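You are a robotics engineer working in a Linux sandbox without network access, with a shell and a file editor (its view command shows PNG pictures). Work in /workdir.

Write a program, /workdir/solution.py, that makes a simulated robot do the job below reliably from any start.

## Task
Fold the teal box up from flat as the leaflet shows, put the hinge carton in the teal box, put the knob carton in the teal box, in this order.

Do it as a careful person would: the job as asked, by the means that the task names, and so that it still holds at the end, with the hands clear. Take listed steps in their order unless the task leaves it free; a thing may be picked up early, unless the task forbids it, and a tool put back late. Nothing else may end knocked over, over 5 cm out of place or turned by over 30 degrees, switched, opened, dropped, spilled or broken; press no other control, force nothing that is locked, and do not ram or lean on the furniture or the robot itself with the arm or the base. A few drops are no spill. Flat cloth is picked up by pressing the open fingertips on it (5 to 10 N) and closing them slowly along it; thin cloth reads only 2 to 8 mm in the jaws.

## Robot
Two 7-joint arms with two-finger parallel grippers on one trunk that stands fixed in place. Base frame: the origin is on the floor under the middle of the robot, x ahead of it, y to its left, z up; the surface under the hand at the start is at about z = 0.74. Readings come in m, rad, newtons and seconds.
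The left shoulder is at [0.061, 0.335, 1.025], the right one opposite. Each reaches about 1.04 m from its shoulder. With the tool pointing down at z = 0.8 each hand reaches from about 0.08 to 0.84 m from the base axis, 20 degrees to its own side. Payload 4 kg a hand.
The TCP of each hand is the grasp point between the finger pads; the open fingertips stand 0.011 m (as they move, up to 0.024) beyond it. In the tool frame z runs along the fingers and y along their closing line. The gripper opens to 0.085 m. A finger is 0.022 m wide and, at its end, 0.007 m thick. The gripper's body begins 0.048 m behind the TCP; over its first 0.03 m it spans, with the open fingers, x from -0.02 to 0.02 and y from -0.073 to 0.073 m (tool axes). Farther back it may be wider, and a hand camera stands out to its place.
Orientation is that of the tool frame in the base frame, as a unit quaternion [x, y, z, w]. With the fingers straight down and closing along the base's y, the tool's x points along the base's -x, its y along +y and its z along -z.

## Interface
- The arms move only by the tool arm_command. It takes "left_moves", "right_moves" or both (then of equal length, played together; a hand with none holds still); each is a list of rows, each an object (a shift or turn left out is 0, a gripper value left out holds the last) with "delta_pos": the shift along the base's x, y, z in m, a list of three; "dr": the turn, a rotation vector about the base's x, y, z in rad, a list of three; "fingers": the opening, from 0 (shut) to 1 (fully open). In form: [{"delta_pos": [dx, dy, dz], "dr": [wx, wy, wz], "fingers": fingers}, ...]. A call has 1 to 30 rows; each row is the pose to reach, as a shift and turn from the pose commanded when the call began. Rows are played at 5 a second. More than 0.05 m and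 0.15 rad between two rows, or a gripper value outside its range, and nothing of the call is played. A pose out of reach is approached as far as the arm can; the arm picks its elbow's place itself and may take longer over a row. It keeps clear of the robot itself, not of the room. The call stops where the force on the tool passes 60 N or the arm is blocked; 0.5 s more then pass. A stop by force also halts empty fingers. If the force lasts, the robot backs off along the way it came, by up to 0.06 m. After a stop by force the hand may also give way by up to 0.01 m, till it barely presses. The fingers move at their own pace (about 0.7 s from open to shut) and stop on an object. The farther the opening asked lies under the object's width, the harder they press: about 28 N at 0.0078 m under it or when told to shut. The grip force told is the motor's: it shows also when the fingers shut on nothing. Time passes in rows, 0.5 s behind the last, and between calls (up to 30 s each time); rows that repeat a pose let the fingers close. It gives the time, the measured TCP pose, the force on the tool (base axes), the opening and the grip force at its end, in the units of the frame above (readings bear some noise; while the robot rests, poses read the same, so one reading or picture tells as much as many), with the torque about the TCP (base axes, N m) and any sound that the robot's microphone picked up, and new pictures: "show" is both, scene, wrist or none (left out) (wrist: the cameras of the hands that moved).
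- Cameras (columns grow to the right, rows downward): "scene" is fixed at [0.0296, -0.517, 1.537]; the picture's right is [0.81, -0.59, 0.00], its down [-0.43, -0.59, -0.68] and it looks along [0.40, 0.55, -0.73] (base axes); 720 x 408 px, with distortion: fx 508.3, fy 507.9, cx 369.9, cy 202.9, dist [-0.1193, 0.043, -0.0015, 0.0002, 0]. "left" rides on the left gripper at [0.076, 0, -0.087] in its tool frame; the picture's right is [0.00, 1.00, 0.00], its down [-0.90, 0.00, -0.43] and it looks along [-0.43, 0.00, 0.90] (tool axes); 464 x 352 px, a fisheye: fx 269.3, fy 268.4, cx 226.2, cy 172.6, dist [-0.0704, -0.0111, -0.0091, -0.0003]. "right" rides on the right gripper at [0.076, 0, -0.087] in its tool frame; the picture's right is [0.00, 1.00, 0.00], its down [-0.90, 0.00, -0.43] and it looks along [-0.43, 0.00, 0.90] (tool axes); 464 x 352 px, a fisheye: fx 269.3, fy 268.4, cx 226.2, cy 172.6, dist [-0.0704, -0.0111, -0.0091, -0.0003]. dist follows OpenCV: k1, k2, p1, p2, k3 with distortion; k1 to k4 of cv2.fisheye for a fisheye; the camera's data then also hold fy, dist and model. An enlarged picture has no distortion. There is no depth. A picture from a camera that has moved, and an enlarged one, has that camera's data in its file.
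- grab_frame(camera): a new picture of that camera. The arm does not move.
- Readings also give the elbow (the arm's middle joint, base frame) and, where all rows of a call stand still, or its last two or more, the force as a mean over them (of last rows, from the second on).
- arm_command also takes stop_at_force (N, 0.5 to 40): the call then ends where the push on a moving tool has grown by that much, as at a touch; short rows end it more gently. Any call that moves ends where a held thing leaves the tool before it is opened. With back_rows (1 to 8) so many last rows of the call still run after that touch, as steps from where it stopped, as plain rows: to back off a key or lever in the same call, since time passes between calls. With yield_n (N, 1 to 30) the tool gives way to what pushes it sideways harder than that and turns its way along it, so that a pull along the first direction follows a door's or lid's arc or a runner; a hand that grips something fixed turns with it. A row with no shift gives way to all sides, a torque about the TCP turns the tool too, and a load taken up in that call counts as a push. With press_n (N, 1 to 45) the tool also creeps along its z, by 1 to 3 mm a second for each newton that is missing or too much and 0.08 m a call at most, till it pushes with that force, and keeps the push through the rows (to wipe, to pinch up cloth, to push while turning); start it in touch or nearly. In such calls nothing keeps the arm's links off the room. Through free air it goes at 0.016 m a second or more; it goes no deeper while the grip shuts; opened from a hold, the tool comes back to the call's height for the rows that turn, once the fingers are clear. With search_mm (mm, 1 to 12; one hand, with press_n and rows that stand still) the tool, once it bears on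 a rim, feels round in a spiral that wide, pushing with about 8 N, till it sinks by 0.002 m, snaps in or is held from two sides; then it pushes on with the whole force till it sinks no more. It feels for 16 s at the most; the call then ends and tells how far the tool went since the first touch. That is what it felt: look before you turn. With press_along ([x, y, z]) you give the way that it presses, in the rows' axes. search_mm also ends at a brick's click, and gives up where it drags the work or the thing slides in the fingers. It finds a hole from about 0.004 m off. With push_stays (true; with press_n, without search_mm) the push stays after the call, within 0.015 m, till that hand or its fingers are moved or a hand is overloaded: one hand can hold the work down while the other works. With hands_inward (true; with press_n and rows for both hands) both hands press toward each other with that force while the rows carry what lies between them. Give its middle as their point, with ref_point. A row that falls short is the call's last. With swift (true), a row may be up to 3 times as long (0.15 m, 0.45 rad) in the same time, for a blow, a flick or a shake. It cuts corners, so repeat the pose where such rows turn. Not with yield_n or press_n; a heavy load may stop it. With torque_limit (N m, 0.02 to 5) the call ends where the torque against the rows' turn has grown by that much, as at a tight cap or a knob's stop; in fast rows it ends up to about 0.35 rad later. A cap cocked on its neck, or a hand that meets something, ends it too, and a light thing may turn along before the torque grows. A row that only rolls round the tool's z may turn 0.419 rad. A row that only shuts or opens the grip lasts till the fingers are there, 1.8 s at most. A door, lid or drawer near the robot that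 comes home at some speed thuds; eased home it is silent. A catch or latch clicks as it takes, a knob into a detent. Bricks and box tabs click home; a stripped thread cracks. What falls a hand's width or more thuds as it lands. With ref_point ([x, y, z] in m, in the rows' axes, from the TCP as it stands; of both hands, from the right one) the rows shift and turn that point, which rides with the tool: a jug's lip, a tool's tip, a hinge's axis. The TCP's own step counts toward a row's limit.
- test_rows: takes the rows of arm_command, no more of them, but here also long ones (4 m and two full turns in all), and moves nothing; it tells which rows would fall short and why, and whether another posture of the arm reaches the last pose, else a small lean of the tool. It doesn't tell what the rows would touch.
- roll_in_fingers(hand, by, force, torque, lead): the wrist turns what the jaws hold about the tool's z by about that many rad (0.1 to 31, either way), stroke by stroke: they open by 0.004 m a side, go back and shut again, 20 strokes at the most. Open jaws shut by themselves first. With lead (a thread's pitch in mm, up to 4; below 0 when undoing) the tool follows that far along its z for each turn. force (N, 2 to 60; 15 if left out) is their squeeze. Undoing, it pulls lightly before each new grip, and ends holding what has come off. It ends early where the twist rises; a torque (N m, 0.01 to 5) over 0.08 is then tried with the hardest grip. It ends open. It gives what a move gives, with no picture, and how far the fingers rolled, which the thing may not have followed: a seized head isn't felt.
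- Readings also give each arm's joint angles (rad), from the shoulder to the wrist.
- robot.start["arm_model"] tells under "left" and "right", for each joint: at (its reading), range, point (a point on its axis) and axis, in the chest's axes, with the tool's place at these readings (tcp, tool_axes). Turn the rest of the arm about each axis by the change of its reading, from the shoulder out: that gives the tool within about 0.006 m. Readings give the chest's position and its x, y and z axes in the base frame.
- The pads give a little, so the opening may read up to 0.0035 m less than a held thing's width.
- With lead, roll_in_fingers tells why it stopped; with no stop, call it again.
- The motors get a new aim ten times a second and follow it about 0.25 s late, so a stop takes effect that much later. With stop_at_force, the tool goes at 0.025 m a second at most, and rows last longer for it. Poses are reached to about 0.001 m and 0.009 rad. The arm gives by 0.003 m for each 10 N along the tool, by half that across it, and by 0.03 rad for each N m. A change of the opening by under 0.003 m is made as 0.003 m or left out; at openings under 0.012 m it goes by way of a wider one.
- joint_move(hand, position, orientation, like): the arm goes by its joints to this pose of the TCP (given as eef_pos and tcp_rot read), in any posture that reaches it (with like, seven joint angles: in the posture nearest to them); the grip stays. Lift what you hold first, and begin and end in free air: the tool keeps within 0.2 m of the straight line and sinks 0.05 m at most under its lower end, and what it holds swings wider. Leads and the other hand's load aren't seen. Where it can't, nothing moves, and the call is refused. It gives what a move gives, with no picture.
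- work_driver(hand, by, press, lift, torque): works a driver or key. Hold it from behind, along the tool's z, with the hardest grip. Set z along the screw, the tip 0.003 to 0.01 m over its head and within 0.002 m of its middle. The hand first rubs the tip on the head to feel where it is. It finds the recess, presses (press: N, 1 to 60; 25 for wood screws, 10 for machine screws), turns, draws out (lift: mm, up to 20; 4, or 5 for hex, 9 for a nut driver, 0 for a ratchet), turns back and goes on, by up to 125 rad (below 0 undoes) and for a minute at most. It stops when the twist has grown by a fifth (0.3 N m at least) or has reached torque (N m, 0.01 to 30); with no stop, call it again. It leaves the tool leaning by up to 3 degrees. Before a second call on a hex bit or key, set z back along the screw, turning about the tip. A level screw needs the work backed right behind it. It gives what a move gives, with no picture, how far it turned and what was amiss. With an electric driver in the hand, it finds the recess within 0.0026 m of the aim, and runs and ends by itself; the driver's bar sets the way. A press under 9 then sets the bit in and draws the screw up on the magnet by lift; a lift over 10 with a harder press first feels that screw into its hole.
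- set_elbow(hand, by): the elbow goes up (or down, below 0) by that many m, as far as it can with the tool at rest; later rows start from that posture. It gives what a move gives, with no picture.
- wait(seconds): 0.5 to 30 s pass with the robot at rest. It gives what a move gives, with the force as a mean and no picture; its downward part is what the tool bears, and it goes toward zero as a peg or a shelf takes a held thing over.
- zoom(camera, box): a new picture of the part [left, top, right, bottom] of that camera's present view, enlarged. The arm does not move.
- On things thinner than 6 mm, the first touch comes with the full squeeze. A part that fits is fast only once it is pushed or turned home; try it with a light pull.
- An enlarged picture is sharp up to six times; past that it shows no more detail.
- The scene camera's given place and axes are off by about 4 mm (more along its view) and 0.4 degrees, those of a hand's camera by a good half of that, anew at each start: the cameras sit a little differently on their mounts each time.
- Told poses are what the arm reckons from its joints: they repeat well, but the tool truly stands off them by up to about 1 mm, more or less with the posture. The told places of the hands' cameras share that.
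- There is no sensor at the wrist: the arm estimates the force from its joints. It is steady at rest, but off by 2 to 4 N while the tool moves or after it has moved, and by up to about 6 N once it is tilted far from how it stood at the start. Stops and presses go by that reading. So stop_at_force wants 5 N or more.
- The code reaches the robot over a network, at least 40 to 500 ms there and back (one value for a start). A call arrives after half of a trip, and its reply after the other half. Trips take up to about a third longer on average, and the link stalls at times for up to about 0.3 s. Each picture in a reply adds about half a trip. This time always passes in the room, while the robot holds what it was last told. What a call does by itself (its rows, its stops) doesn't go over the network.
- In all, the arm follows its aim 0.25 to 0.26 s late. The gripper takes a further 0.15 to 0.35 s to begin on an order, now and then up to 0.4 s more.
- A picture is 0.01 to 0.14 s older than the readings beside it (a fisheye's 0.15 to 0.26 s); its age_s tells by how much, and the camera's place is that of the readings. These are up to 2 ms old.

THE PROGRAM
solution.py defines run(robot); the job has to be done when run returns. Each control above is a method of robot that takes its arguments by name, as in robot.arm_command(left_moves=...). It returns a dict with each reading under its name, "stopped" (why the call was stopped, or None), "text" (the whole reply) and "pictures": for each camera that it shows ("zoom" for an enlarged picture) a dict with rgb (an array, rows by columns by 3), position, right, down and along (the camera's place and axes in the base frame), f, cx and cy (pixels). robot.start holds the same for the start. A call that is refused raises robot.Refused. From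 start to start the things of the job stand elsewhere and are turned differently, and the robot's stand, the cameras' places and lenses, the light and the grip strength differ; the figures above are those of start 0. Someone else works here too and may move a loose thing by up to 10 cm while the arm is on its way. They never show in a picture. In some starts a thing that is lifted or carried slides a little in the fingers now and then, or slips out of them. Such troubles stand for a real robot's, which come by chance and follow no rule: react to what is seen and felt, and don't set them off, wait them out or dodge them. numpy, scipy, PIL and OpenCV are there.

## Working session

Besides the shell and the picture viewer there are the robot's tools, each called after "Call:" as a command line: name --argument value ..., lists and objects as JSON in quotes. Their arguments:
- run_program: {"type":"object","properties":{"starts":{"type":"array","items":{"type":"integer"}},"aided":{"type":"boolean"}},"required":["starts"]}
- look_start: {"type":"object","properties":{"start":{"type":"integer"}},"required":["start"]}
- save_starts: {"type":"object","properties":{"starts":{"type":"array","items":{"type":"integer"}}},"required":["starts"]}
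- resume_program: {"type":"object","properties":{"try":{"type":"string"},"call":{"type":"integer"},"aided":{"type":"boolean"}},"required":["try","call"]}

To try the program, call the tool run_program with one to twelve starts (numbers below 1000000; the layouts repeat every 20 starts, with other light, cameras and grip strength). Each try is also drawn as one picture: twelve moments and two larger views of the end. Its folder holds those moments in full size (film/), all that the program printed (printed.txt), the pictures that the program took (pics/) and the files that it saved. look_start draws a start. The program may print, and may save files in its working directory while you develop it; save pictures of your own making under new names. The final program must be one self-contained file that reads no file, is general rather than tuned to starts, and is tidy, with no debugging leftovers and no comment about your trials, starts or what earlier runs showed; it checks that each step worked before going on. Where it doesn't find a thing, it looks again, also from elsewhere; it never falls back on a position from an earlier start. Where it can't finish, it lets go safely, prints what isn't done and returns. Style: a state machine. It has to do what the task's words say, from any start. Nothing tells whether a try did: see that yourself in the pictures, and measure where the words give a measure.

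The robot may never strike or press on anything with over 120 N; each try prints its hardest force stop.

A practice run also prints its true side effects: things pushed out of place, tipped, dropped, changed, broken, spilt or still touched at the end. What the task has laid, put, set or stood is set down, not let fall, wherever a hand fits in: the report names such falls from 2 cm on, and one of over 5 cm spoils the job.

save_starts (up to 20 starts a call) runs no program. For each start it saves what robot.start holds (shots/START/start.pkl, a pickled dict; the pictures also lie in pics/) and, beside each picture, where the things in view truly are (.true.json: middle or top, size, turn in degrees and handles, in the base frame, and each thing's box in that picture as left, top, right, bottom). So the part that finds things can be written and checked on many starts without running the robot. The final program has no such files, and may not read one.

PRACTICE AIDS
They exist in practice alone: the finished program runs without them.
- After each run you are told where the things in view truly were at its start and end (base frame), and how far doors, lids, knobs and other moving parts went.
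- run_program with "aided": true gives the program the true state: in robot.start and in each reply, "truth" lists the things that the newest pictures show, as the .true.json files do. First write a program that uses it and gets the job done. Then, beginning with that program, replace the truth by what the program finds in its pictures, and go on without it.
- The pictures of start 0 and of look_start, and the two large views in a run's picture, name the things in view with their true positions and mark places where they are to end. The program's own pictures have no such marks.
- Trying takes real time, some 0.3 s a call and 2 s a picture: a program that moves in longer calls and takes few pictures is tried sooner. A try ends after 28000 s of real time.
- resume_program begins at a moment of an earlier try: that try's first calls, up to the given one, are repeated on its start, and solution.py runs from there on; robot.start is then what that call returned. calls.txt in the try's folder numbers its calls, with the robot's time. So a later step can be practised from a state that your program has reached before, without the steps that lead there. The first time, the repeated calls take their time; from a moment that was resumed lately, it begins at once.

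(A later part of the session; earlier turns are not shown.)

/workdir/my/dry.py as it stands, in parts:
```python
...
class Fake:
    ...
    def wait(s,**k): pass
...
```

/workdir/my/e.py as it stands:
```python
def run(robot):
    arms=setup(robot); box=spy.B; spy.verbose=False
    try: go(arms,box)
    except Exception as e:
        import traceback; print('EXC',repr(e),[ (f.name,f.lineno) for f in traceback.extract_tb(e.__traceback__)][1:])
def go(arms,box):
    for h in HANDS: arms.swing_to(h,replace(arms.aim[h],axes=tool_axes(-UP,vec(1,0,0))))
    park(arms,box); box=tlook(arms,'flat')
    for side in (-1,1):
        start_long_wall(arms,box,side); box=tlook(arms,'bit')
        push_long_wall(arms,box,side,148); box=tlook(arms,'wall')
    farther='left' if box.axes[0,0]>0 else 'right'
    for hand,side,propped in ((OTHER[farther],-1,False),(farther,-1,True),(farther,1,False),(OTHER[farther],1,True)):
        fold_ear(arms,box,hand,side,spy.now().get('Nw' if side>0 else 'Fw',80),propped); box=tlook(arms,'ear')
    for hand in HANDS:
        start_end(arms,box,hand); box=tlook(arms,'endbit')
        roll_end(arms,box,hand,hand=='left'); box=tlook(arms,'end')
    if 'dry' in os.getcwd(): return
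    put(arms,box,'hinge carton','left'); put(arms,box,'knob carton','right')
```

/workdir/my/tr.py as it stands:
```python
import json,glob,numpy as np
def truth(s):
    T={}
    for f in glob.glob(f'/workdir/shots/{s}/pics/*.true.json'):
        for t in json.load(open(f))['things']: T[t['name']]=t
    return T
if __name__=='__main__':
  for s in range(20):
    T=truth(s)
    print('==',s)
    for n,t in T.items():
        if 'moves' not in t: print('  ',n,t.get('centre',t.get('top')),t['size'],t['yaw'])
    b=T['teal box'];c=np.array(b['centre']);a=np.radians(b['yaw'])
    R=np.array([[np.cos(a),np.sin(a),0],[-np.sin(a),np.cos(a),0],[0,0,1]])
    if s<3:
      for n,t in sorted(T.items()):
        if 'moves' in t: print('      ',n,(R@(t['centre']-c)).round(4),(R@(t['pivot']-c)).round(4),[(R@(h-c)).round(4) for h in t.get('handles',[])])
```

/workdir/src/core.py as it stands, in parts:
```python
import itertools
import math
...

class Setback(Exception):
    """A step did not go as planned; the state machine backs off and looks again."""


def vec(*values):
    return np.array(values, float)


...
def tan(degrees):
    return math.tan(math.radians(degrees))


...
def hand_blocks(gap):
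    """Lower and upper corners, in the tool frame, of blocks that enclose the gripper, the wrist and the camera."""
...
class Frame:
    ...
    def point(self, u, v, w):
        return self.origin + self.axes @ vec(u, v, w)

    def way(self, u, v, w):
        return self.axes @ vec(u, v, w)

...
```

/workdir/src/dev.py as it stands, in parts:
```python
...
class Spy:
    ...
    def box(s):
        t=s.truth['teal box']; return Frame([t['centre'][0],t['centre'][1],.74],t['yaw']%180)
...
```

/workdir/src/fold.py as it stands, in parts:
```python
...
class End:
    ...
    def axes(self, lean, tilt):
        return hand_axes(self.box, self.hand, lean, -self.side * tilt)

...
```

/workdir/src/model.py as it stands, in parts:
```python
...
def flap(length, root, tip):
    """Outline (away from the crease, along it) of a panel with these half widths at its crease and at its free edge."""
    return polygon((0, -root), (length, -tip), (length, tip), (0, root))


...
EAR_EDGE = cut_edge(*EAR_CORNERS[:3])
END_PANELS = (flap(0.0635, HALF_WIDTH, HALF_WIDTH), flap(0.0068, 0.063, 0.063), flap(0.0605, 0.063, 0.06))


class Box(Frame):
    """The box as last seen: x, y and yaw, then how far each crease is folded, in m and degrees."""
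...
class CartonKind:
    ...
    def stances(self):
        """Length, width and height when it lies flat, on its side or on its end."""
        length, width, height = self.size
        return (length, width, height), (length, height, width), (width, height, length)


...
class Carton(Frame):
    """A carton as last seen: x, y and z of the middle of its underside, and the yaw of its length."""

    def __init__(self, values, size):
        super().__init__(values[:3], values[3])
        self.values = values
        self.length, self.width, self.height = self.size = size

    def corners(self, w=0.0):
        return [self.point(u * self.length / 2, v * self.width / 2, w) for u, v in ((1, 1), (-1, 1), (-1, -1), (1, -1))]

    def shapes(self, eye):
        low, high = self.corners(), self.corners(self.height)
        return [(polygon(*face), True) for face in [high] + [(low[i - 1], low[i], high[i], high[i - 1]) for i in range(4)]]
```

```bash
cd /workdir && tail -32 runs/045_start6/log.txt | cut -c1-200; cat my/dry.py; grep -h "press gap" runs/04*/log.txt | cut -c1-170 | tail -22; grep -hi "stopped\|stop" runs/0[34]*/log.txt | sed 's/.*\(stopped\|Stopped\)/\1/' | cut -c1-130 | sort | uniq -c | sort -rn | head
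```

```text
#166 r:-32,13,99.5 e0,1,-1 F0,0,0 c11
  > press gap 0.006 F 38 d0,2,-0.0  Fw=90 LFe=90 LNe=90 Liw=111 Low=90 Lwt=69 Nw=91 RFe=79 RNe=82
#181 l:104,-26,17.2 e0,-1,19 F-4,11,36 o9.6  heard: click, click
  > press gap 0.009 F 36 d0,4,-0.0  Fw=88 LFe=90 LNe=90 Liw=92 Low=90 Lwt=88 Nw=91 RFe=79 RNe=82 Row=1
  > LOOK end #192 d0,4,-0.0  Fw=88 LFe=90 LNe=90 Liw=92 Low=90 Lwt=88 Nw=91 RFe=79 RNe=82
depth=13.0 missing 1.3
  > LOOK endbit #208 d0,4,-0.0  Fw=88 LFe=90 LNe=90 Liw=92 Low=90 Lwt=88 Nw=91 RFe=79 RNe=82 Riw=23
side -1 tilt 10
  > half d1,0,-0.0  Fw=88 LFe=90 LNe=90 Liw=92 Low=90 Lwt=88 Nw=89 RFe=90 RNe=90 Riw=102 Row=89 Rwt=11
#224 r:-103,-26,17.3 e2,-1,19 F-5,2,42 o9.6  heard: click, click
  > press gap 0.006 F 42 d2,5,-0.0  Fw=89 LFe=90 LNe=90 Liw=92 Low=90 Lwt=88 Nw=89 RFe=90 RNe=90 Riw=95 Row=90 Rwt=86
  > LOOK end #235 d2,6,-0.0  Fw=89 LFe=90 LNe=90 Liw=92 Low=90 Lwt=88 Nw=89 RFe=90 RNe=90 Riw=94 Row=90 Rwt=85
hover hinge carton [0.572, 0.388, 0.754] -83.0 0 [0.052, 0.095, 0.028]
hover hinge carton [0.572, 0.388, 0.754] -83.0 0 [0.052, 0.095, 0.028]
touch False
grip 0.0512 15.3
held hinge carton [0.572, 0.388, 0.844] -83.0 0 [0.052, 0.095, 0.028]
held hinge carton [0.542, 0.137, 0.844] -119.0 0 [0.052, 0.095, 0.028]
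#248 l:36,0,16.3 e0,-1,6 F1,1,0 o51.2  stopped in row 2 (left hand): the force on the tool changed by as much as was asked; the commanded pose now li
touch True [36.9 -0.6 16.3] [0.2 1.4 0. ]
  > LOOK in #256 d0,0,-0.0  Fw=89 LFe=90 LNe=90 Liw=92 Low=90 Lwt=88 Nw=89 RFe=90 RNe=90 Riw=94 Row=90 Rwt=85
hinge carton [37.2 -1.1 17. ]
hover knob carton [0.686, -0.31, 0.754] 40.0 0 [0.045, 0.08, 0.028]
hover knob carton [0.686, -0.31, 0.754] 40.0 0 [0.045, 0.08, 0.028]
touch False
grip 0.0444 18.2
held knob carton [0.686, -0.311, 0.844] 40.0 0 [0.045, 0.08, 0.028]
held knob carton [0.504, 0.072, 0.844] -119.0 0 [0.045, 0.08, 0.028]
#271 r:-36,0,16.4 e0,-1,6 F-1,0,2 o44.4  stopped in row 2 (right hand): the force on the tool changed by as much as was asked; the commanded pose now l
touch True [-36.9  -0.5  16.4] [-0.4 -1.2  1.8]
  > LOOK in #279 d0,0,-0.0  Fw=89 LFe=90 LNe=90 Liw=92 Low=90 Lwt=88 Nw=89 RFe=90 RNe=90 Riw=94 Row=90 Rwt=85
knob carton [-37.6  -0.3  17. ]
import sys,pickle,os,glob,builtins; sys.path.insert(0,'/workdir/my'); os.makedirs('/tmp/dry',exist_ok=True); os.chdir('/tmp/dry')
exec(''.join(open('/workdir/'+f).read() for f in ('src/core.py','src/dev.py','src/fold.py','my/e.py')))
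from tr import truth
LEAF={0:(.781,.004,-92),3:(.798,.02,-102),7:(.859,-.151,-104),9:(.722,-.061,-82),13:(.723,-.162,-87)}
def wristinfo(arms,h,P,sw=35):
    m=arms.model[h]; sh,el,wr=(np.array(m['point'][j]) for j in (1,3,5)); a,b=np.linalg.norm(el-sh),np.linalg.norm(wr-el)
    S=sh+[0,0,1.025]; W=P.position-P.axes[:,2]*np.linalg.norm(m['tcp']-wr); d=np.linalg.norm(W-S); e=(W-S)/d
    x=(a*a-b*b+d*d)/(2*d); r=math.sqrt(max(0,a*a-x*x)); up=unit(UP-e*e[2]); out=np.cross(up,e)*SIDE[h]
    E=S+e*x+r*(up*cos(sw)+out*sin(sw)); f=unit(W-E); j6=math.degrees(math.acos(f@P.axes[:,2])); q=f@P.axes
    return j6,math.degrees(math.atan2(-q[1]*SIDE[h],q[0]))
class Fake:
    Refused=Exception
    def __init__(s,k):
        s.start=pickle.load(open(f'/workdir/shots/{k}/start.pkl','rb')); s.T=truth(k); s.r={a:b for a,b in s.start.items() if a!='pictures'}; s.reset()
        L=s.T.get('leaflet'); L=(*L['centre'][:2],L['yaw']) if L else LEAF.get(k); s.leaf=None
        if L:
            F=Frame([L[0],L[1],.74],L[2]%180); s.leaf=np.array([F.point(u,.0965-w*.577,w) for u in np.linspace(-.21,.21,22) for w in np.linspace(0,.265,14)])
        s.cart=[]
        for n in ('hinge carton','knob carton'):
            t=s.T.get(n)
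            if t: F=Frame([*t['centre'][:2],.74],t['yaw']); s.cart+=[F.point(a*t['size'][0],b*t['size'][1],.028) for a in np.linspace(-.5,.5,5) for b in np.linspace(-.5,.5,9)]
            else: out.append('no '+n)
        for h in HANDS: s.r[h+'_joint angles']=[*USUAL_POSTURE,0]
    def reset(s): s.m=dict(cart=9,reach=9,clear=9,leaf=9,j7=0,j6=0)
    def arm_command(s,**kw):
        n=len(kw.get('left_moves') or kw.get('right_moves')); P={}
        for i in sorted(set(list(range(0,n,3))+[n-1])):
            for h in HANDS:
                m=kw.get(h+'_moves'); A=s.arms.aim[h]
                P[h]=A if m is None else Pose(A.position+m[i]['delta_pos'],Rotation.from_rotvec(m[i]['dr']).as_matrix()@A.axes,m[i]['fingers']*.085)
                if m:
                    j6,j7=wristinfo(s.arms,h,P[h]); s.m['reach']=min(s.m['reach'],s.arms.reach_margin(h,P[h])); s.m['j6']=max(s.m['j6'],j6)
                    if j6>30: s.m['j7']=max(s.m['j7'],abs(j7))
                    s.m['cart']=min(s.m['cart'],hand_dist(P[h],np.array(s.cart)))
                    if s.leaf is not None: s.m['leaf']=min(s.m['leaf'],hand_dist(P[h],s.leaf))
            s.m['clear']=min(s.m['clear'],clear(*[P[h].shifted(UP*max(0,.743-P[h].tip()[2])) for h in HANDS]))
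        for h in HANDS: s.r.update({h+'_eef_pos':P[h].position,h+'_tcp_rot':Rotation.from_matrix(P[h].axes).as_quat(),h+'_opening':P[h].gap})
        s.k=getattr(s,'k',0)+1
        for h in HANDS: s.r[h+'_contact_force']=30*unit((P[h].tip()-s.B.origin)*[1,1,0])*(n>7) if P[h].gap>.01 else UP*33*(P[h].tip()[2]<.745)
        return dict(s.r,stopped=None,text='click')
    def wait(s,**k): pass
    def joint_move(s,hand,position,orientation,like):
        s.r.update({hand+'_eef_pos':position,hand+'_tcp_rot':orientation}); return dict(s.r)
    def ang(s,*a): pass
    def now(s): return dict(Nw=80,Fw=80)
def tlook(arms,tag):
    m=spy.m; bad=[k+'=%d'%(v*(1000 if k[0]!='j' else 1)) for k,v in m.items() if (v<dict(cart=.015,reach=.02,clear=.012,leaf=.03)[k] if k[0]!='j' else v>dict(j7=185,j6=108)[k])]
    if bad: out.append(tag+str(spy.i)+':'+','.join(bad))
    spy.i+=1; spy.reset(); return spy.B
def one(k):
    global spy,out
    out=[]; spy=Fake(k); arms=spy.arms=Arms(spy); t=spy.T['teal box']; spy.B=Frame([*t['centre'][:2],.74],t['yaw']%180); spy.i=0
    go(arms,spy.B); return '%d %s %s'%(k,'' if spy.leaf is not None else '(noleaf)',' '.join(out))+' tilts %s'%[(e.side,e.tilt) for e in [End.choose(arms,spy.B,h) for h in HANDS]]
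if __name__=='__main__':
    import multiprocessing as mp
    for l in mp.Pool().map(one,[int(a) for a in sys.argv[1:]] or range(20)): builtins.print(l)
  > press gap 0.003 F 25 d10,-22,-9.0 tilt1 Fw=91 LFe=90 Liw=97 Low=90 Lwt=82 Nw=1 RFe=81 RNe=1 Riw=29 Row=6 Rwt=1
  > press gap 0.007 F 25 d10,-20,-9.0  Fw=91 LFe=90 LNe=1 Liw=97 Low=90 Lwt=82 Nw=1 RFe=80 Riw=29 Rwt=1
  > press gap 0.009 F 25 d10,-20,-9.0  Fw=91 LFe=90 LNe=1 Liw=97 Low=90 Lwt=82 Nw=1 RFe=80 Riw=29 Rwt=1
  > press gap 0.006 F 29 d0,2,0.0  Fw=90 LFe=90 LNe=90 Liw=100 Low=90 Lwt=81 Nw=90 RFe=77 RNe=82
  > press gap 0.006 F 29 d4,0,-2.0  Fw=88 LFe=90 LNe=90 Liw=100 Low=90 Lwt=79 Nw=91 RFe=85 RNe=84 Riw=27 Row=1 Rwt=-2
  > press gap 0.009 F 29 d5,-1,-2.0  Fw=88 LFe=90 LNe=90 Liw=100 Low=90 Lwt=79 Nw=91 RFe=84 RNe=84 Riw=27 Rwt=-1
  > press gap 0.003 F 27 d7,-7,-5.0 tilt1 Fw=91 LFe=90 LNe=90 Liw=100 Low=90 Lwt=79 Nw=91 RFe=86 RNe=84 Riw=27 Row=1 Rwt=-1
  > press gap 0.007 F 30 d5,-4,-4.0  Fw=91 LFe=90 LNe=90 Liw=100 Low=90 Lwt=79 Nw=91 RFe=83 RNe=84 Riw=27 Rwt=-1
  > press gap 0.009 F 30 d6,-3,-4.0  Fw=91 LFe=90 LNe=90 Liw=100 Low=90 Lwt=79 Nw=91 RFe=82 RNe=84 Riw=27 Rwt=-1
  > press gap 0.006 F 40 d0,4,1.0  Fw=89 LFe=90 LNe=90 Liw=94 Low=90 Lwt=87 Nw=90 RFe=77 RNe=80
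  > press gap 0.006 F 47 d0,-3,-0.0  Fw=86.9 LFe=82.7 LNe=82.8 Liw=76.8 Low=40.7 Lwt=31.4 Nw=86.9 RFe=89.6 RNe=89.6 Riw=90.9 Row=89.8 Rwt=89.5
  > press gap 0.006 F 40 d1,5,-0.0  Fw=91 LFe=90 LNe=90 Liw=110 Low=90 Lwt=70 Nw=91 RFe=76 RNe=78
  > press gap 0.009 F 35 d0,8,-0.0  Fw=88 LFe=90 LNe=90 Liw=92 Low=90 Lwt=89 Nw=91 RFe=76 RNe=78
  > press gap 0.006 F 38 d0,2,-0.0  Fw=90 LFe=90 LNe=90 Liw=111 Low=90 Lwt=69 Nw=91 RFe=79 RNe=82
  > press gap 0.009 F 36 d0,4,-0.0  Fw=88 LFe=90 LNe=90 Liw=92 Low=90 Lwt=88 Nw=91 RFe=79 RNe=82 Row=1
  > press gap 0.006 F 42 d2,5,-0.0  Fw=89 LFe=90 LNe=90 Liw=92 Low=90 Lwt=88 Nw=89 RFe=90 RNe=90 Riw=95 Row=90 Rwt=86
  > press gap 0.006 F 39 d0,4,0.0  Fw=91 LFe=90 LNe=90 Liw=93 Low=90 Lwt=87 Nw=91 RFe=74 RNe=76
  > press gap 0.006 F 45 d2,2,2.0 tilt3 Fw=91 LFe=90 LNe=90 Liw=93 Low=90 Lwt=86 Nw=90 RFe=69 RNe=88 Riw=29 Row=3
  > press gap 0.009 F 44 d3,1,2.0 tilt3 Fw=91 LFe=90 LNe=90 Liw=93 Low=90 Lwt=86 Nw=90 RFe=68 RNe=86 Riw=29 Row=3
  > press gap 0.003 F 48 d3,1,3.0 tilt2 Fw=91 LFe=90 LNe=90 Liw=93 Low=90 Lwt=86 Nw=91 RFe=66 RNe=86 Riw=29 Row=2
  > press gap 0.007 F 38 d5,0,4.0 tilt3 Fw=91 LFe=90 LNe=90 Liw=93 Low=90 Lwt=86 Nw=91 RFe=67 RNe=84 Riw=28 Row=3
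  > press gap 0.009 F 37 d5,0,4.0 tilt3 Fw=91 LFe=90 LNe=90 Liw=93 Low=90 Lwt=86 Nw=91 RFe=66 RNe=83 Riw=28 Row=3
      2 stopped in row 4 (right hand): the held thing left the tool; the commanded pose is now the measured one
      2 stopped in row 4 (left hand): the held thing left the tool; the commanded pose is now the measured one
      2 stopped in row 2 (right hand): the force on the tool changed by as much as was asked; the commanded pose now l
      2 stopped in row 2 (left hand): the force on the tool changed by as much as was asked; the commanded pose now li
      1 stopped in row 7 (right hand): the held thing left the tool; the commanded pose is now the measured one
      1 stopped in row 7 (left hand): the force on the tool passed its limit at 60 N (the readings are from after the stop); the commanded
      1 stopped in row 7 (left hand): the force on the tool passed its limit at 60 N (the readings are from after the 
      1 stopped in row 6 (left hand): the held thing left the tool; the commanded pose is now the measured one
      1 stopped in row 5 (right hand): the held thing left the tool; the commanded pose is now the measured one
      1 stopped in row 5 (left hand): the held thing left the tool; the commanded pose is now the measured one
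```

```bash
cd /workdir && cp -r src my/src_ctx4 && python3 - <<'EOF'
s=open('src/core.py').read()
a=s.index('import itertools'); b=s.index('class Setback')
s='''"""Folds the teal box up from its flat blank and puts the hinge carton, then the knob carton, in it.

After every step both hands park above the box, a model of the box is fitted to their cameras' pictures,
and the state machine takes the first step of the leaflet that the fitted crease angles show as not done.
Lengths are in m, angles in degrees and forces in N.
"""
import collections
import enum
import itertools
import math
import re
from dataclasses import dataclass, replace
from functools import cached_property

import cv2
import numpy as np
from scipy import ndimage
from scipy.spatial.transform import Rotation

HANDS = ("left", "right")
SIDE = {"left": 1, "right": -1}
OTHER = {"left": "right", "right": "left"}
UP = np.array([0.0, 0.0, 1.0])
AHEAD = np.array([1.0, 0.0, 0.0])
TABLE = 0.74

FULL_GAP = 0.085
APPROACH = 0.1            # height from which a hand comes down on its work
PARK_HEIGHT = 0.22
GIVE = 0.00045            # how far an arm yields to a newton
USUAL_POSTURE = np.radians([0, 20, -30, 100, 10, 60])

CARD = 0.003
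HALF_LENGTH = 0.108       # middle of the base to an end wall's crease
HALF_WIDTH = 0.0665       # middle of the base to a long wall's crease
WALL = 0.0635             # crease to upper edge of a wall
EAR_CREASE = 0.105        # middle of a long wall to an ear's crease
MID_CREASE = 0.175        # middle of the flat blank to the wall top, between an outer and an inner wall
INNER_WALL = 0.065


'''+s[b:]
open('src/core.py','w').write(s)
EOF
cat > src/picture.py <<'EOF'


def grown(mask, by):
    return cv2.dilate(mask.astype(np.uint8), np.ones((2 * by + 1, 2 * by + 1), np.uint8)) > 0


class Picture:
    """A camera picture, taken with the hands at these poses, that knows where points of the room fall in it.

    `mount` is how the camera sits off its told place: a shift and a turn (rad), in its own axes.
    """

    def __init__(self, data, mount, hands):
        told = np.column_stack([data["right"], data["down"], data["along"]])
        self.data, self.hands, self.rgb = data, hands, data["rgb"]
        self.position = data["position"] + told @ mount[:3]
        self.axes = told @ Rotation.from_rotvec(mount[3:]).as_matrix()

    def project(self, points):
        """Pixel (column, row) of each point; points out of sight land outside the picture."""
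        local = (points - self.position) @ self.axes
        off_axis = np.hypot(local[..., 0], local[..., 1]) + 1e-9
        angle = np.arctan2(off_axis, local[..., 2])
        fisheye = self.data["model"] == "fisheye"
        widest = 1.25 if fisheye else 0.85
        beyond, angle = (angle - widest).clip(min=0), angle.clip(max=widest)
        if fisheye:
            radius = angle * np.polyval([*self.data["dist"][::-1], 1.0], angle ** 2)
        else:
            k1, k2, _, _, k3 = self.data["dist"]
            radius = np.tan(angle) * np.polyval([k3, k2, k1, 1.0], np.tan(angle) ** 2)
        flat = local[..., :2] * ((radius + beyond) / off_axis)[..., None]
        return flat * (self.data["f"], self.data["fy"]) + (self.data["cx"], self.data["cy"])

    def sample(self, image, points):
        """The values of `image`, which is as large as the picture, at a grid of points of the room; 0 outside it."""
        return cv2.remap(image, self.project(points).astype(np.float32), None, cv2.INTER_LINEAR)

    def paint(self, thing, size):
        """The thing's silhouette, 255 on 0, as it would show in this picture made `size` (columns, rows) large."""
        shapes = thing.shapes(self.position)
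        pixels = (self.project(np.vstack([points for points, _ in shapes])) + 0.5) * size / self.rgb.shape[1::-1] - 0.5
        pixels, first = np.rint(pixels * 16).astype(np.int32), 0
        canvas = np.zeros(size[::-1], np.uint8)
        for points, filled in shapes:
            cv2.fillPoly(canvas, [pixels[first:first + len(points)]], 255 * filled, shift=4)
            first += len(points)
        return canvas

    @cached_property
    def colours(self):
        """Masks of the pixels that have the colour of the box, of each carton, of a label and of the table."""
        smooth = cv2.blur(self.rgb, (3, 3)).astype(np.float32) / 255
        hue, saturation, value = cv2.split(cv2.cvtColor(smooth, cv2.COLOR_RGB2HSV))

        def within(hues, saturations, dimmest):
            return (hues[0] <= hue) & (hue <= hues[1]) & (saturations[0] <= saturation) & (saturation <= saturations[1]) & (value > dimmest)

        return {"teal": within((150, 200), (0.25, 1), 0.04), "orange": within((5, 28), (0.5, 1), 0.15),
                "yellow": within((39, 60), (0.45, 1), 0.15), "white": within((0, 360), (0, 0.2), 0.4),
                "wood": within((20, 45), (0.12, 0.48), 0.2)}

    @cached_property
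    def uncovered(self):
        """True where the picture shows the room, false where a hand or the lens's rim is in the way."""
        covered = (cv2.blur(self.rgb.max(axis=2), (5, 5)) < 10).astype(np.uint8)
        grid = np.array(list(itertools.product((0, 0.5, 1), (0, 0.5, 1), np.linspace(0, 1, 9))))
        for pose in self.hands:
            for low, high in zip(*hand_blocks(pose.gap)):
                points = (low + (high - low) * grid) @ pose.axes.T + pose.position
                ahead = points[(points - self.position) @ self.axes[:, 2] > 0.035]
                if len(ahead):
                    cv2.fillConvexPoly(covered, cv2.convexHull(self.project(ahead).astype(np.int32)), 1)
        return ~grown(covered, 2)
EOF
cat > src/sight.py <<'EOF'


class View:
    """A picture as evidence for one thing: how much each pixel looks like it, and which pixels count."""

    LEVELS = (8, 4, 2, 1)

    def __init__(self, picture, likeness, weight):
        rows, columns = likeness.shape
        self.picture = picture
        self.levels = {level: [cv2.resize(image.astype(np.float32), (columns // level, rows // level), interpolation=cv2.INTER_AREA)
                               for image in (likeness, weight)] for level in self.LEVELS}

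    def residual(self, thing, level, picture=None):
        """The thing as it would show less the thing as it does, in the picture made `level` times smaller."""
        likeness, weight = self.levels[level]
        rows, columns = likeness.shape
        canvas = (picture or self.picture).paint(thing, (3 * columns, 3 * rows))
        painted = cv2.resize(canvas, (columns, rows), interpolation=cv2.INTER_AREA) * np.float32(1 / 255)
        return cv2.GaussianBlur((painted - likeness) * weight, (5, 5), 1.0).ravel()


def residuals(views, thing, level):
    return np.concatenate([view.residual(thing, level) for view in views])


def misfit(views, thing):
    """The pixels where the thing and the pictures disagree, as a share of those that show it."""
    shown = sum((likeness * weight).sum() for likeness, weight in (view.levels[2] for view in views))
    return (np.abs(residuals(views, thing, 2)) > 0.5).sum() / shown if shown > 10 else math.inf


def refine(residual, values, nudges, doubts, rounds=4):
    """Gauss-Newton steps, with slopes taken over `nudges` and each value trusted to within its doubt."""
    start, stiffness = values, 2.5 * (nudges / doubts) ** 2
    for _ in range(rounds):
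        slopes = np.array([residual(values + nudge) - residual(values - nudge) for nudge in np.diag(nudges)]) / 2
        pull = slopes @ residual(values) + stiffness * (values - start) / nudges
        step = np.linalg.solve(slopes @ slopes.T + np.diag(stiffness), pull)
        values = values - nudges * step.clip(-6, 6)
        if np.abs(step).max() < 0.3:
            break
    return values


def table_grid(cell, height=0.0):
    """Points a `cell` apart over all of the table that the hands can reach; rows run along x, columns along y."""
    x, y = np.arange(0.1, 0.95, cell), np.arange(-0.75, 0.75, cell)
    return np.stack(np.broadcast_arrays(x[:, None], y, TABLE + height), axis=-1)


def search_box(pictures, folds):
    """Where on the table a box folded this far fits the teal of the pictures best, or None."""
    cell = 0.005
    grid = table_grid(cell)
    evidence = sum(picture.sample(picture.colours["teal"].astype(np.float32) - picture.colours["wood"], grid) for picture in pictures)
    best, most = None, 0.4
    for yaw in range(0, 180, 3):
        inside = np.zeros((121, 121), np.uint8)
        for points, _ in Box(vec(0, 0, yaw, *folds)).shapes(UP):
            cv2.fillPoly(inside, [np.rint(points[:, 1::-1] / cell + 60).astype(np.int32)], 1)
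        scores = cv2.filter2D(evidence, -1, (2.0 * inside - grown(inside, 3)) / inside.sum(), borderType=cv2.BORDER_CONSTANT)
        if scores.max() > most:
            best, most = Box(vec(*grid.reshape(-1, 3)[scores.argmax(), :2], yaw, *folds)), scores.max()
    return best


def box_view(picture, box):
    """How much of each pixel is teal card that hangs together with where `box` would show; cartons don't count."""
    colours = picture.colours
    labels = cv2.connectedComponents(grown(colours["teal"], 4).astype(np.uint8))[1]
    region = np.isin(labels, labels[colours["teal"] & (picture.paint(box, labels.shape[::-1]) > 0)])
    red, green, _ = cv2.split(picture.rgb.astype(np.float32))
    tint, mixture = (green - red) / (green + red + 10), np.zeros_like(red)
    if region.any():
        table = min(np.median(tint[grown(region, 6) & ~region]), -0.03) + 0.01
        card = np.percentile(tint[region & colours["teal"]], 25)
        mixture = np.clip((tint - table) / (card - table), 0, 1) * region
    cartons = ndimage.binary_fill_holes(grown(colours["orange"] | colours["yellow"], 3))
    cartons |= grown(colours["white"] & grown(cartons, 30), 3)
    return View(picture, 2 * mixture / (1 + mixture), picture.uncovered & ~cartons)


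WALL_STATES = [(angle, 0, 0) for angle in (0, 16, 30, 45, 60, 70, 80, 90, 100)]
END_STATES = ((0, 0), (0, 25), (0, 60), (20, 80), (45, 110), (45, 40), (70, 135), (90, 180))
CREASE_STATES = ([([index, Box.EARS["left", side], Box.EARS["right", side]], WALL_STATES) for side, index in Box.WALLS.items()]
                 + [(index, range(60, 101, 10)) for index in Box.WALLS.values()]
                 + [(index, END_STATES) for index in Box.ENDS.values()]
                 + [(index, range(-12, 121, 6)) for index in Box.EARS.values()])


def fit_box(views, box):
    """The place and the crease angles, near those of `box`, that explain the views best."""
    def residual(values):
        return residuals(views, Box(values), level)

    values = box.values
    for level in View.LEVELS:
        for index, states in CREASE_STATES:
            trials = np.tile(values, (len(states) + 1, 1))
            trials[1:, index] = states
            values = min(trials, key=lambda trial: np.square(residual(trial)).sum() + (trial != values).any())
        values = refine(residual, values, level * vec(0.001, 0.001, 0.4, *[1.5] * 10), vec(0.05, 0.05, 15, *[12] * 10))
    return Box(values)


def fit_mounts(pictures, box):
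    """The mount of each hand's camera, from its pictures of the unmoved flat blank with the hand turned two ways."""
    views = {hand: [box_view(picture, box) for picture in pictures[hand]] for hand in HANDS}

    def residual(values):
        blank = Box(vec(*values[:3], *FLAT))
        return np.concatenate([view.residual(blank, level, Picture(view.picture.data, mount, ()))
                               for hand, mount in zip(HANDS, values[3:].reshape(2, 6)) for view in views[hand]])

    values = np.append(box.values[:3], np.zeros(12))
    for level in (4, 2, 1):
        values = refine(residual, values, level * vec(0.001, 0.001, 0.3, *np.tile(np.repeat((0.001, 0.003), 3), 2)),
                        vec(0.05, 0.05, 10, *np.tile(np.repeat((0.0025, 0.005), 3), 2)))
    return dict(zip(HANDS, values[3:].reshape(2, 6)))


def carton_sightings(picture, kind):
    """Each patch of the carton's colour and about its size, as a view with a first guess of x, y, z and yaw."""
    cell, colours = 0.0025, picture.colours
    grid = table_grid(cell, kind.size[2] / 2)
    _, labels, stats, _ = cv2.connectedComponentsWithStats(grown(colours[kind.colour], 2).astype(np.uint8))
    for label in 1 + np.flatnonzero(stats[1:, cv2.CC_STAT_AREA] > 200):
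        pixels = cv2.findNonZero(((labels == label) & colours[kind.colour]).astype(np.uint8))
        patch = cv2.fillConvexPoly(np.zeros(labels.shape, np.float32), cv2.convexHull(pixels), 1.0)
        purity = (colours[kind.colour] | grown(colours["white"], 3) | ~picture.uncovered)[patch > 0].mean()
        backdrop = (colours["wood"] | colours["teal"])[grown(patch, 9) & ~grown(patch, 3) & picture.uncovered]
        if purity > 0.7 and backdrop.sum() > 0.5 * backdrop.size:
            places = grid[picture.sample(patch, grid) > 0.5][:, :2]
            if 0.3 < len(places) * cell ** 2 / (kind.size[0] * kind.size[1]) < 3.5:
                spread = np.linalg.eigh(np.cov(places.T))[1][:, 1]
                yield View(picture, patch, picture.uncovered), vec(*places.mean(axis=0), TABLE, math.degrees(math.atan2(*spread[::-1])))


def fit_carton(views, guess, kind):
    """The stance and place near the guess that explain the views best; its height is fitted where there are several."""
    best, least = None, math.inf
    for size, turn in itertools.product(kind.stances(), (0, 60, 120)):
        values = guess + vec(0, 0, 0, turn)
        for level in (4, 2, 1):
            values = refine(lambda values: residuals(views, Carton(kind, size, values), level), values,
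                            level * vec(0.001, 0.001, 0.001, 1.5), vec(0.03, 0.03, 0.02 if len(views) > 1 else 0.0002, 40))
        carton = Carton(kind, size, values)
        if best is None or misfit(views, carton) < least - 0.01:
            best, least = carton, misfit(views, carton)
        if least < 0.01:
            break
    return best


def find_carton(pictures, kind):
    """The carton as the pictures show it, or None."""
    sightings = [(view, fit_carton([view], guess, kind)) for picture in pictures for view, guess in carton_sightings(picture, kind)]
    sightings = [(view, carton) for view, carton in sightings if misfit([view], carton) < 0.15]
    if not sightings:
        return None
    _, best = max(sightings, key=lambda sighting: sighting[0].levels[8][0].sum())
    views = [view for view, carton in sightings if np.linalg.norm(carton.origin - best.origin) < 0.08]
    return fit_carton(views, best.values, kind) if len(views) > 1 else best


class Eyes:
    """Takes pictures, and keeps what is known of how the cameras sit on their mounts."""

    def __init__(self, arms):
        self.arms = arms
        self.mounts = {}

    def take(self, *cameras):
        robot = self.arms.robot
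        robot.wait(seconds=0.5)
        hands = [self.arms.pose(hand) for hand in HANDS]
        return [Picture(robot.grab_frame(camera=camera)["pictures"][camera], self.mounts.get(camera, np.zeros(6)), hands)
                for camera in cameras]

    def confirm(self, box, camera):
        """Makes sure that the box still stands where it was seen."""
        picture, = self.take(camera)
        if misfit([box_view(picture, box)], box) > 0.04:
            raise Setback("the box has moved")
EOF
python3 - <<'EOF'
s=open('/workdir/src/model.py').read()
s=s.replace('''    """A carton as last seen: x, y and z of the middle of its underside, and the yaw of its length."""

    def __init__(self, values, size):
        super().__init__(values[:3], values[3])
        self.values = values
        self.length, self.width, self.height = self.size = size
''','''    """A carton as last seen: x, y and z of the middle of its underside, and the yaw of its length."""

    def __init__(self, kind, size, values):
        super().__init__(values[:3], values[3])
        self.kind, self.size, self.values = kind, size, values
        self.length, self.width, self.height = size
''')
s=s.replace('''        return [self.point(u * self.length / 2, v * self.width / 2, w) for u, v in ((1, 1), (-1, 1), (-1, -1), (1, -1))]
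''','''        return np.array([self.point(u * self.length / 2, v * self.width / 2, w) for u, v in ((1, 1), (-1, 1), (-1, -1), (1, -1))])
''')
s=s.replace('''flap(0.0605, 0.063, 0.06))
''','''flap(0.0605, 0.063, 0.06))
FLAT = (0,) * 10
''')
s=s.replace("END_PANELS = (flap(0.0635,","END_PANELS = (flap(WALL,")
open('/workdir/src/model.py','w').write(s)
EOF
```

```text
(no output)
```

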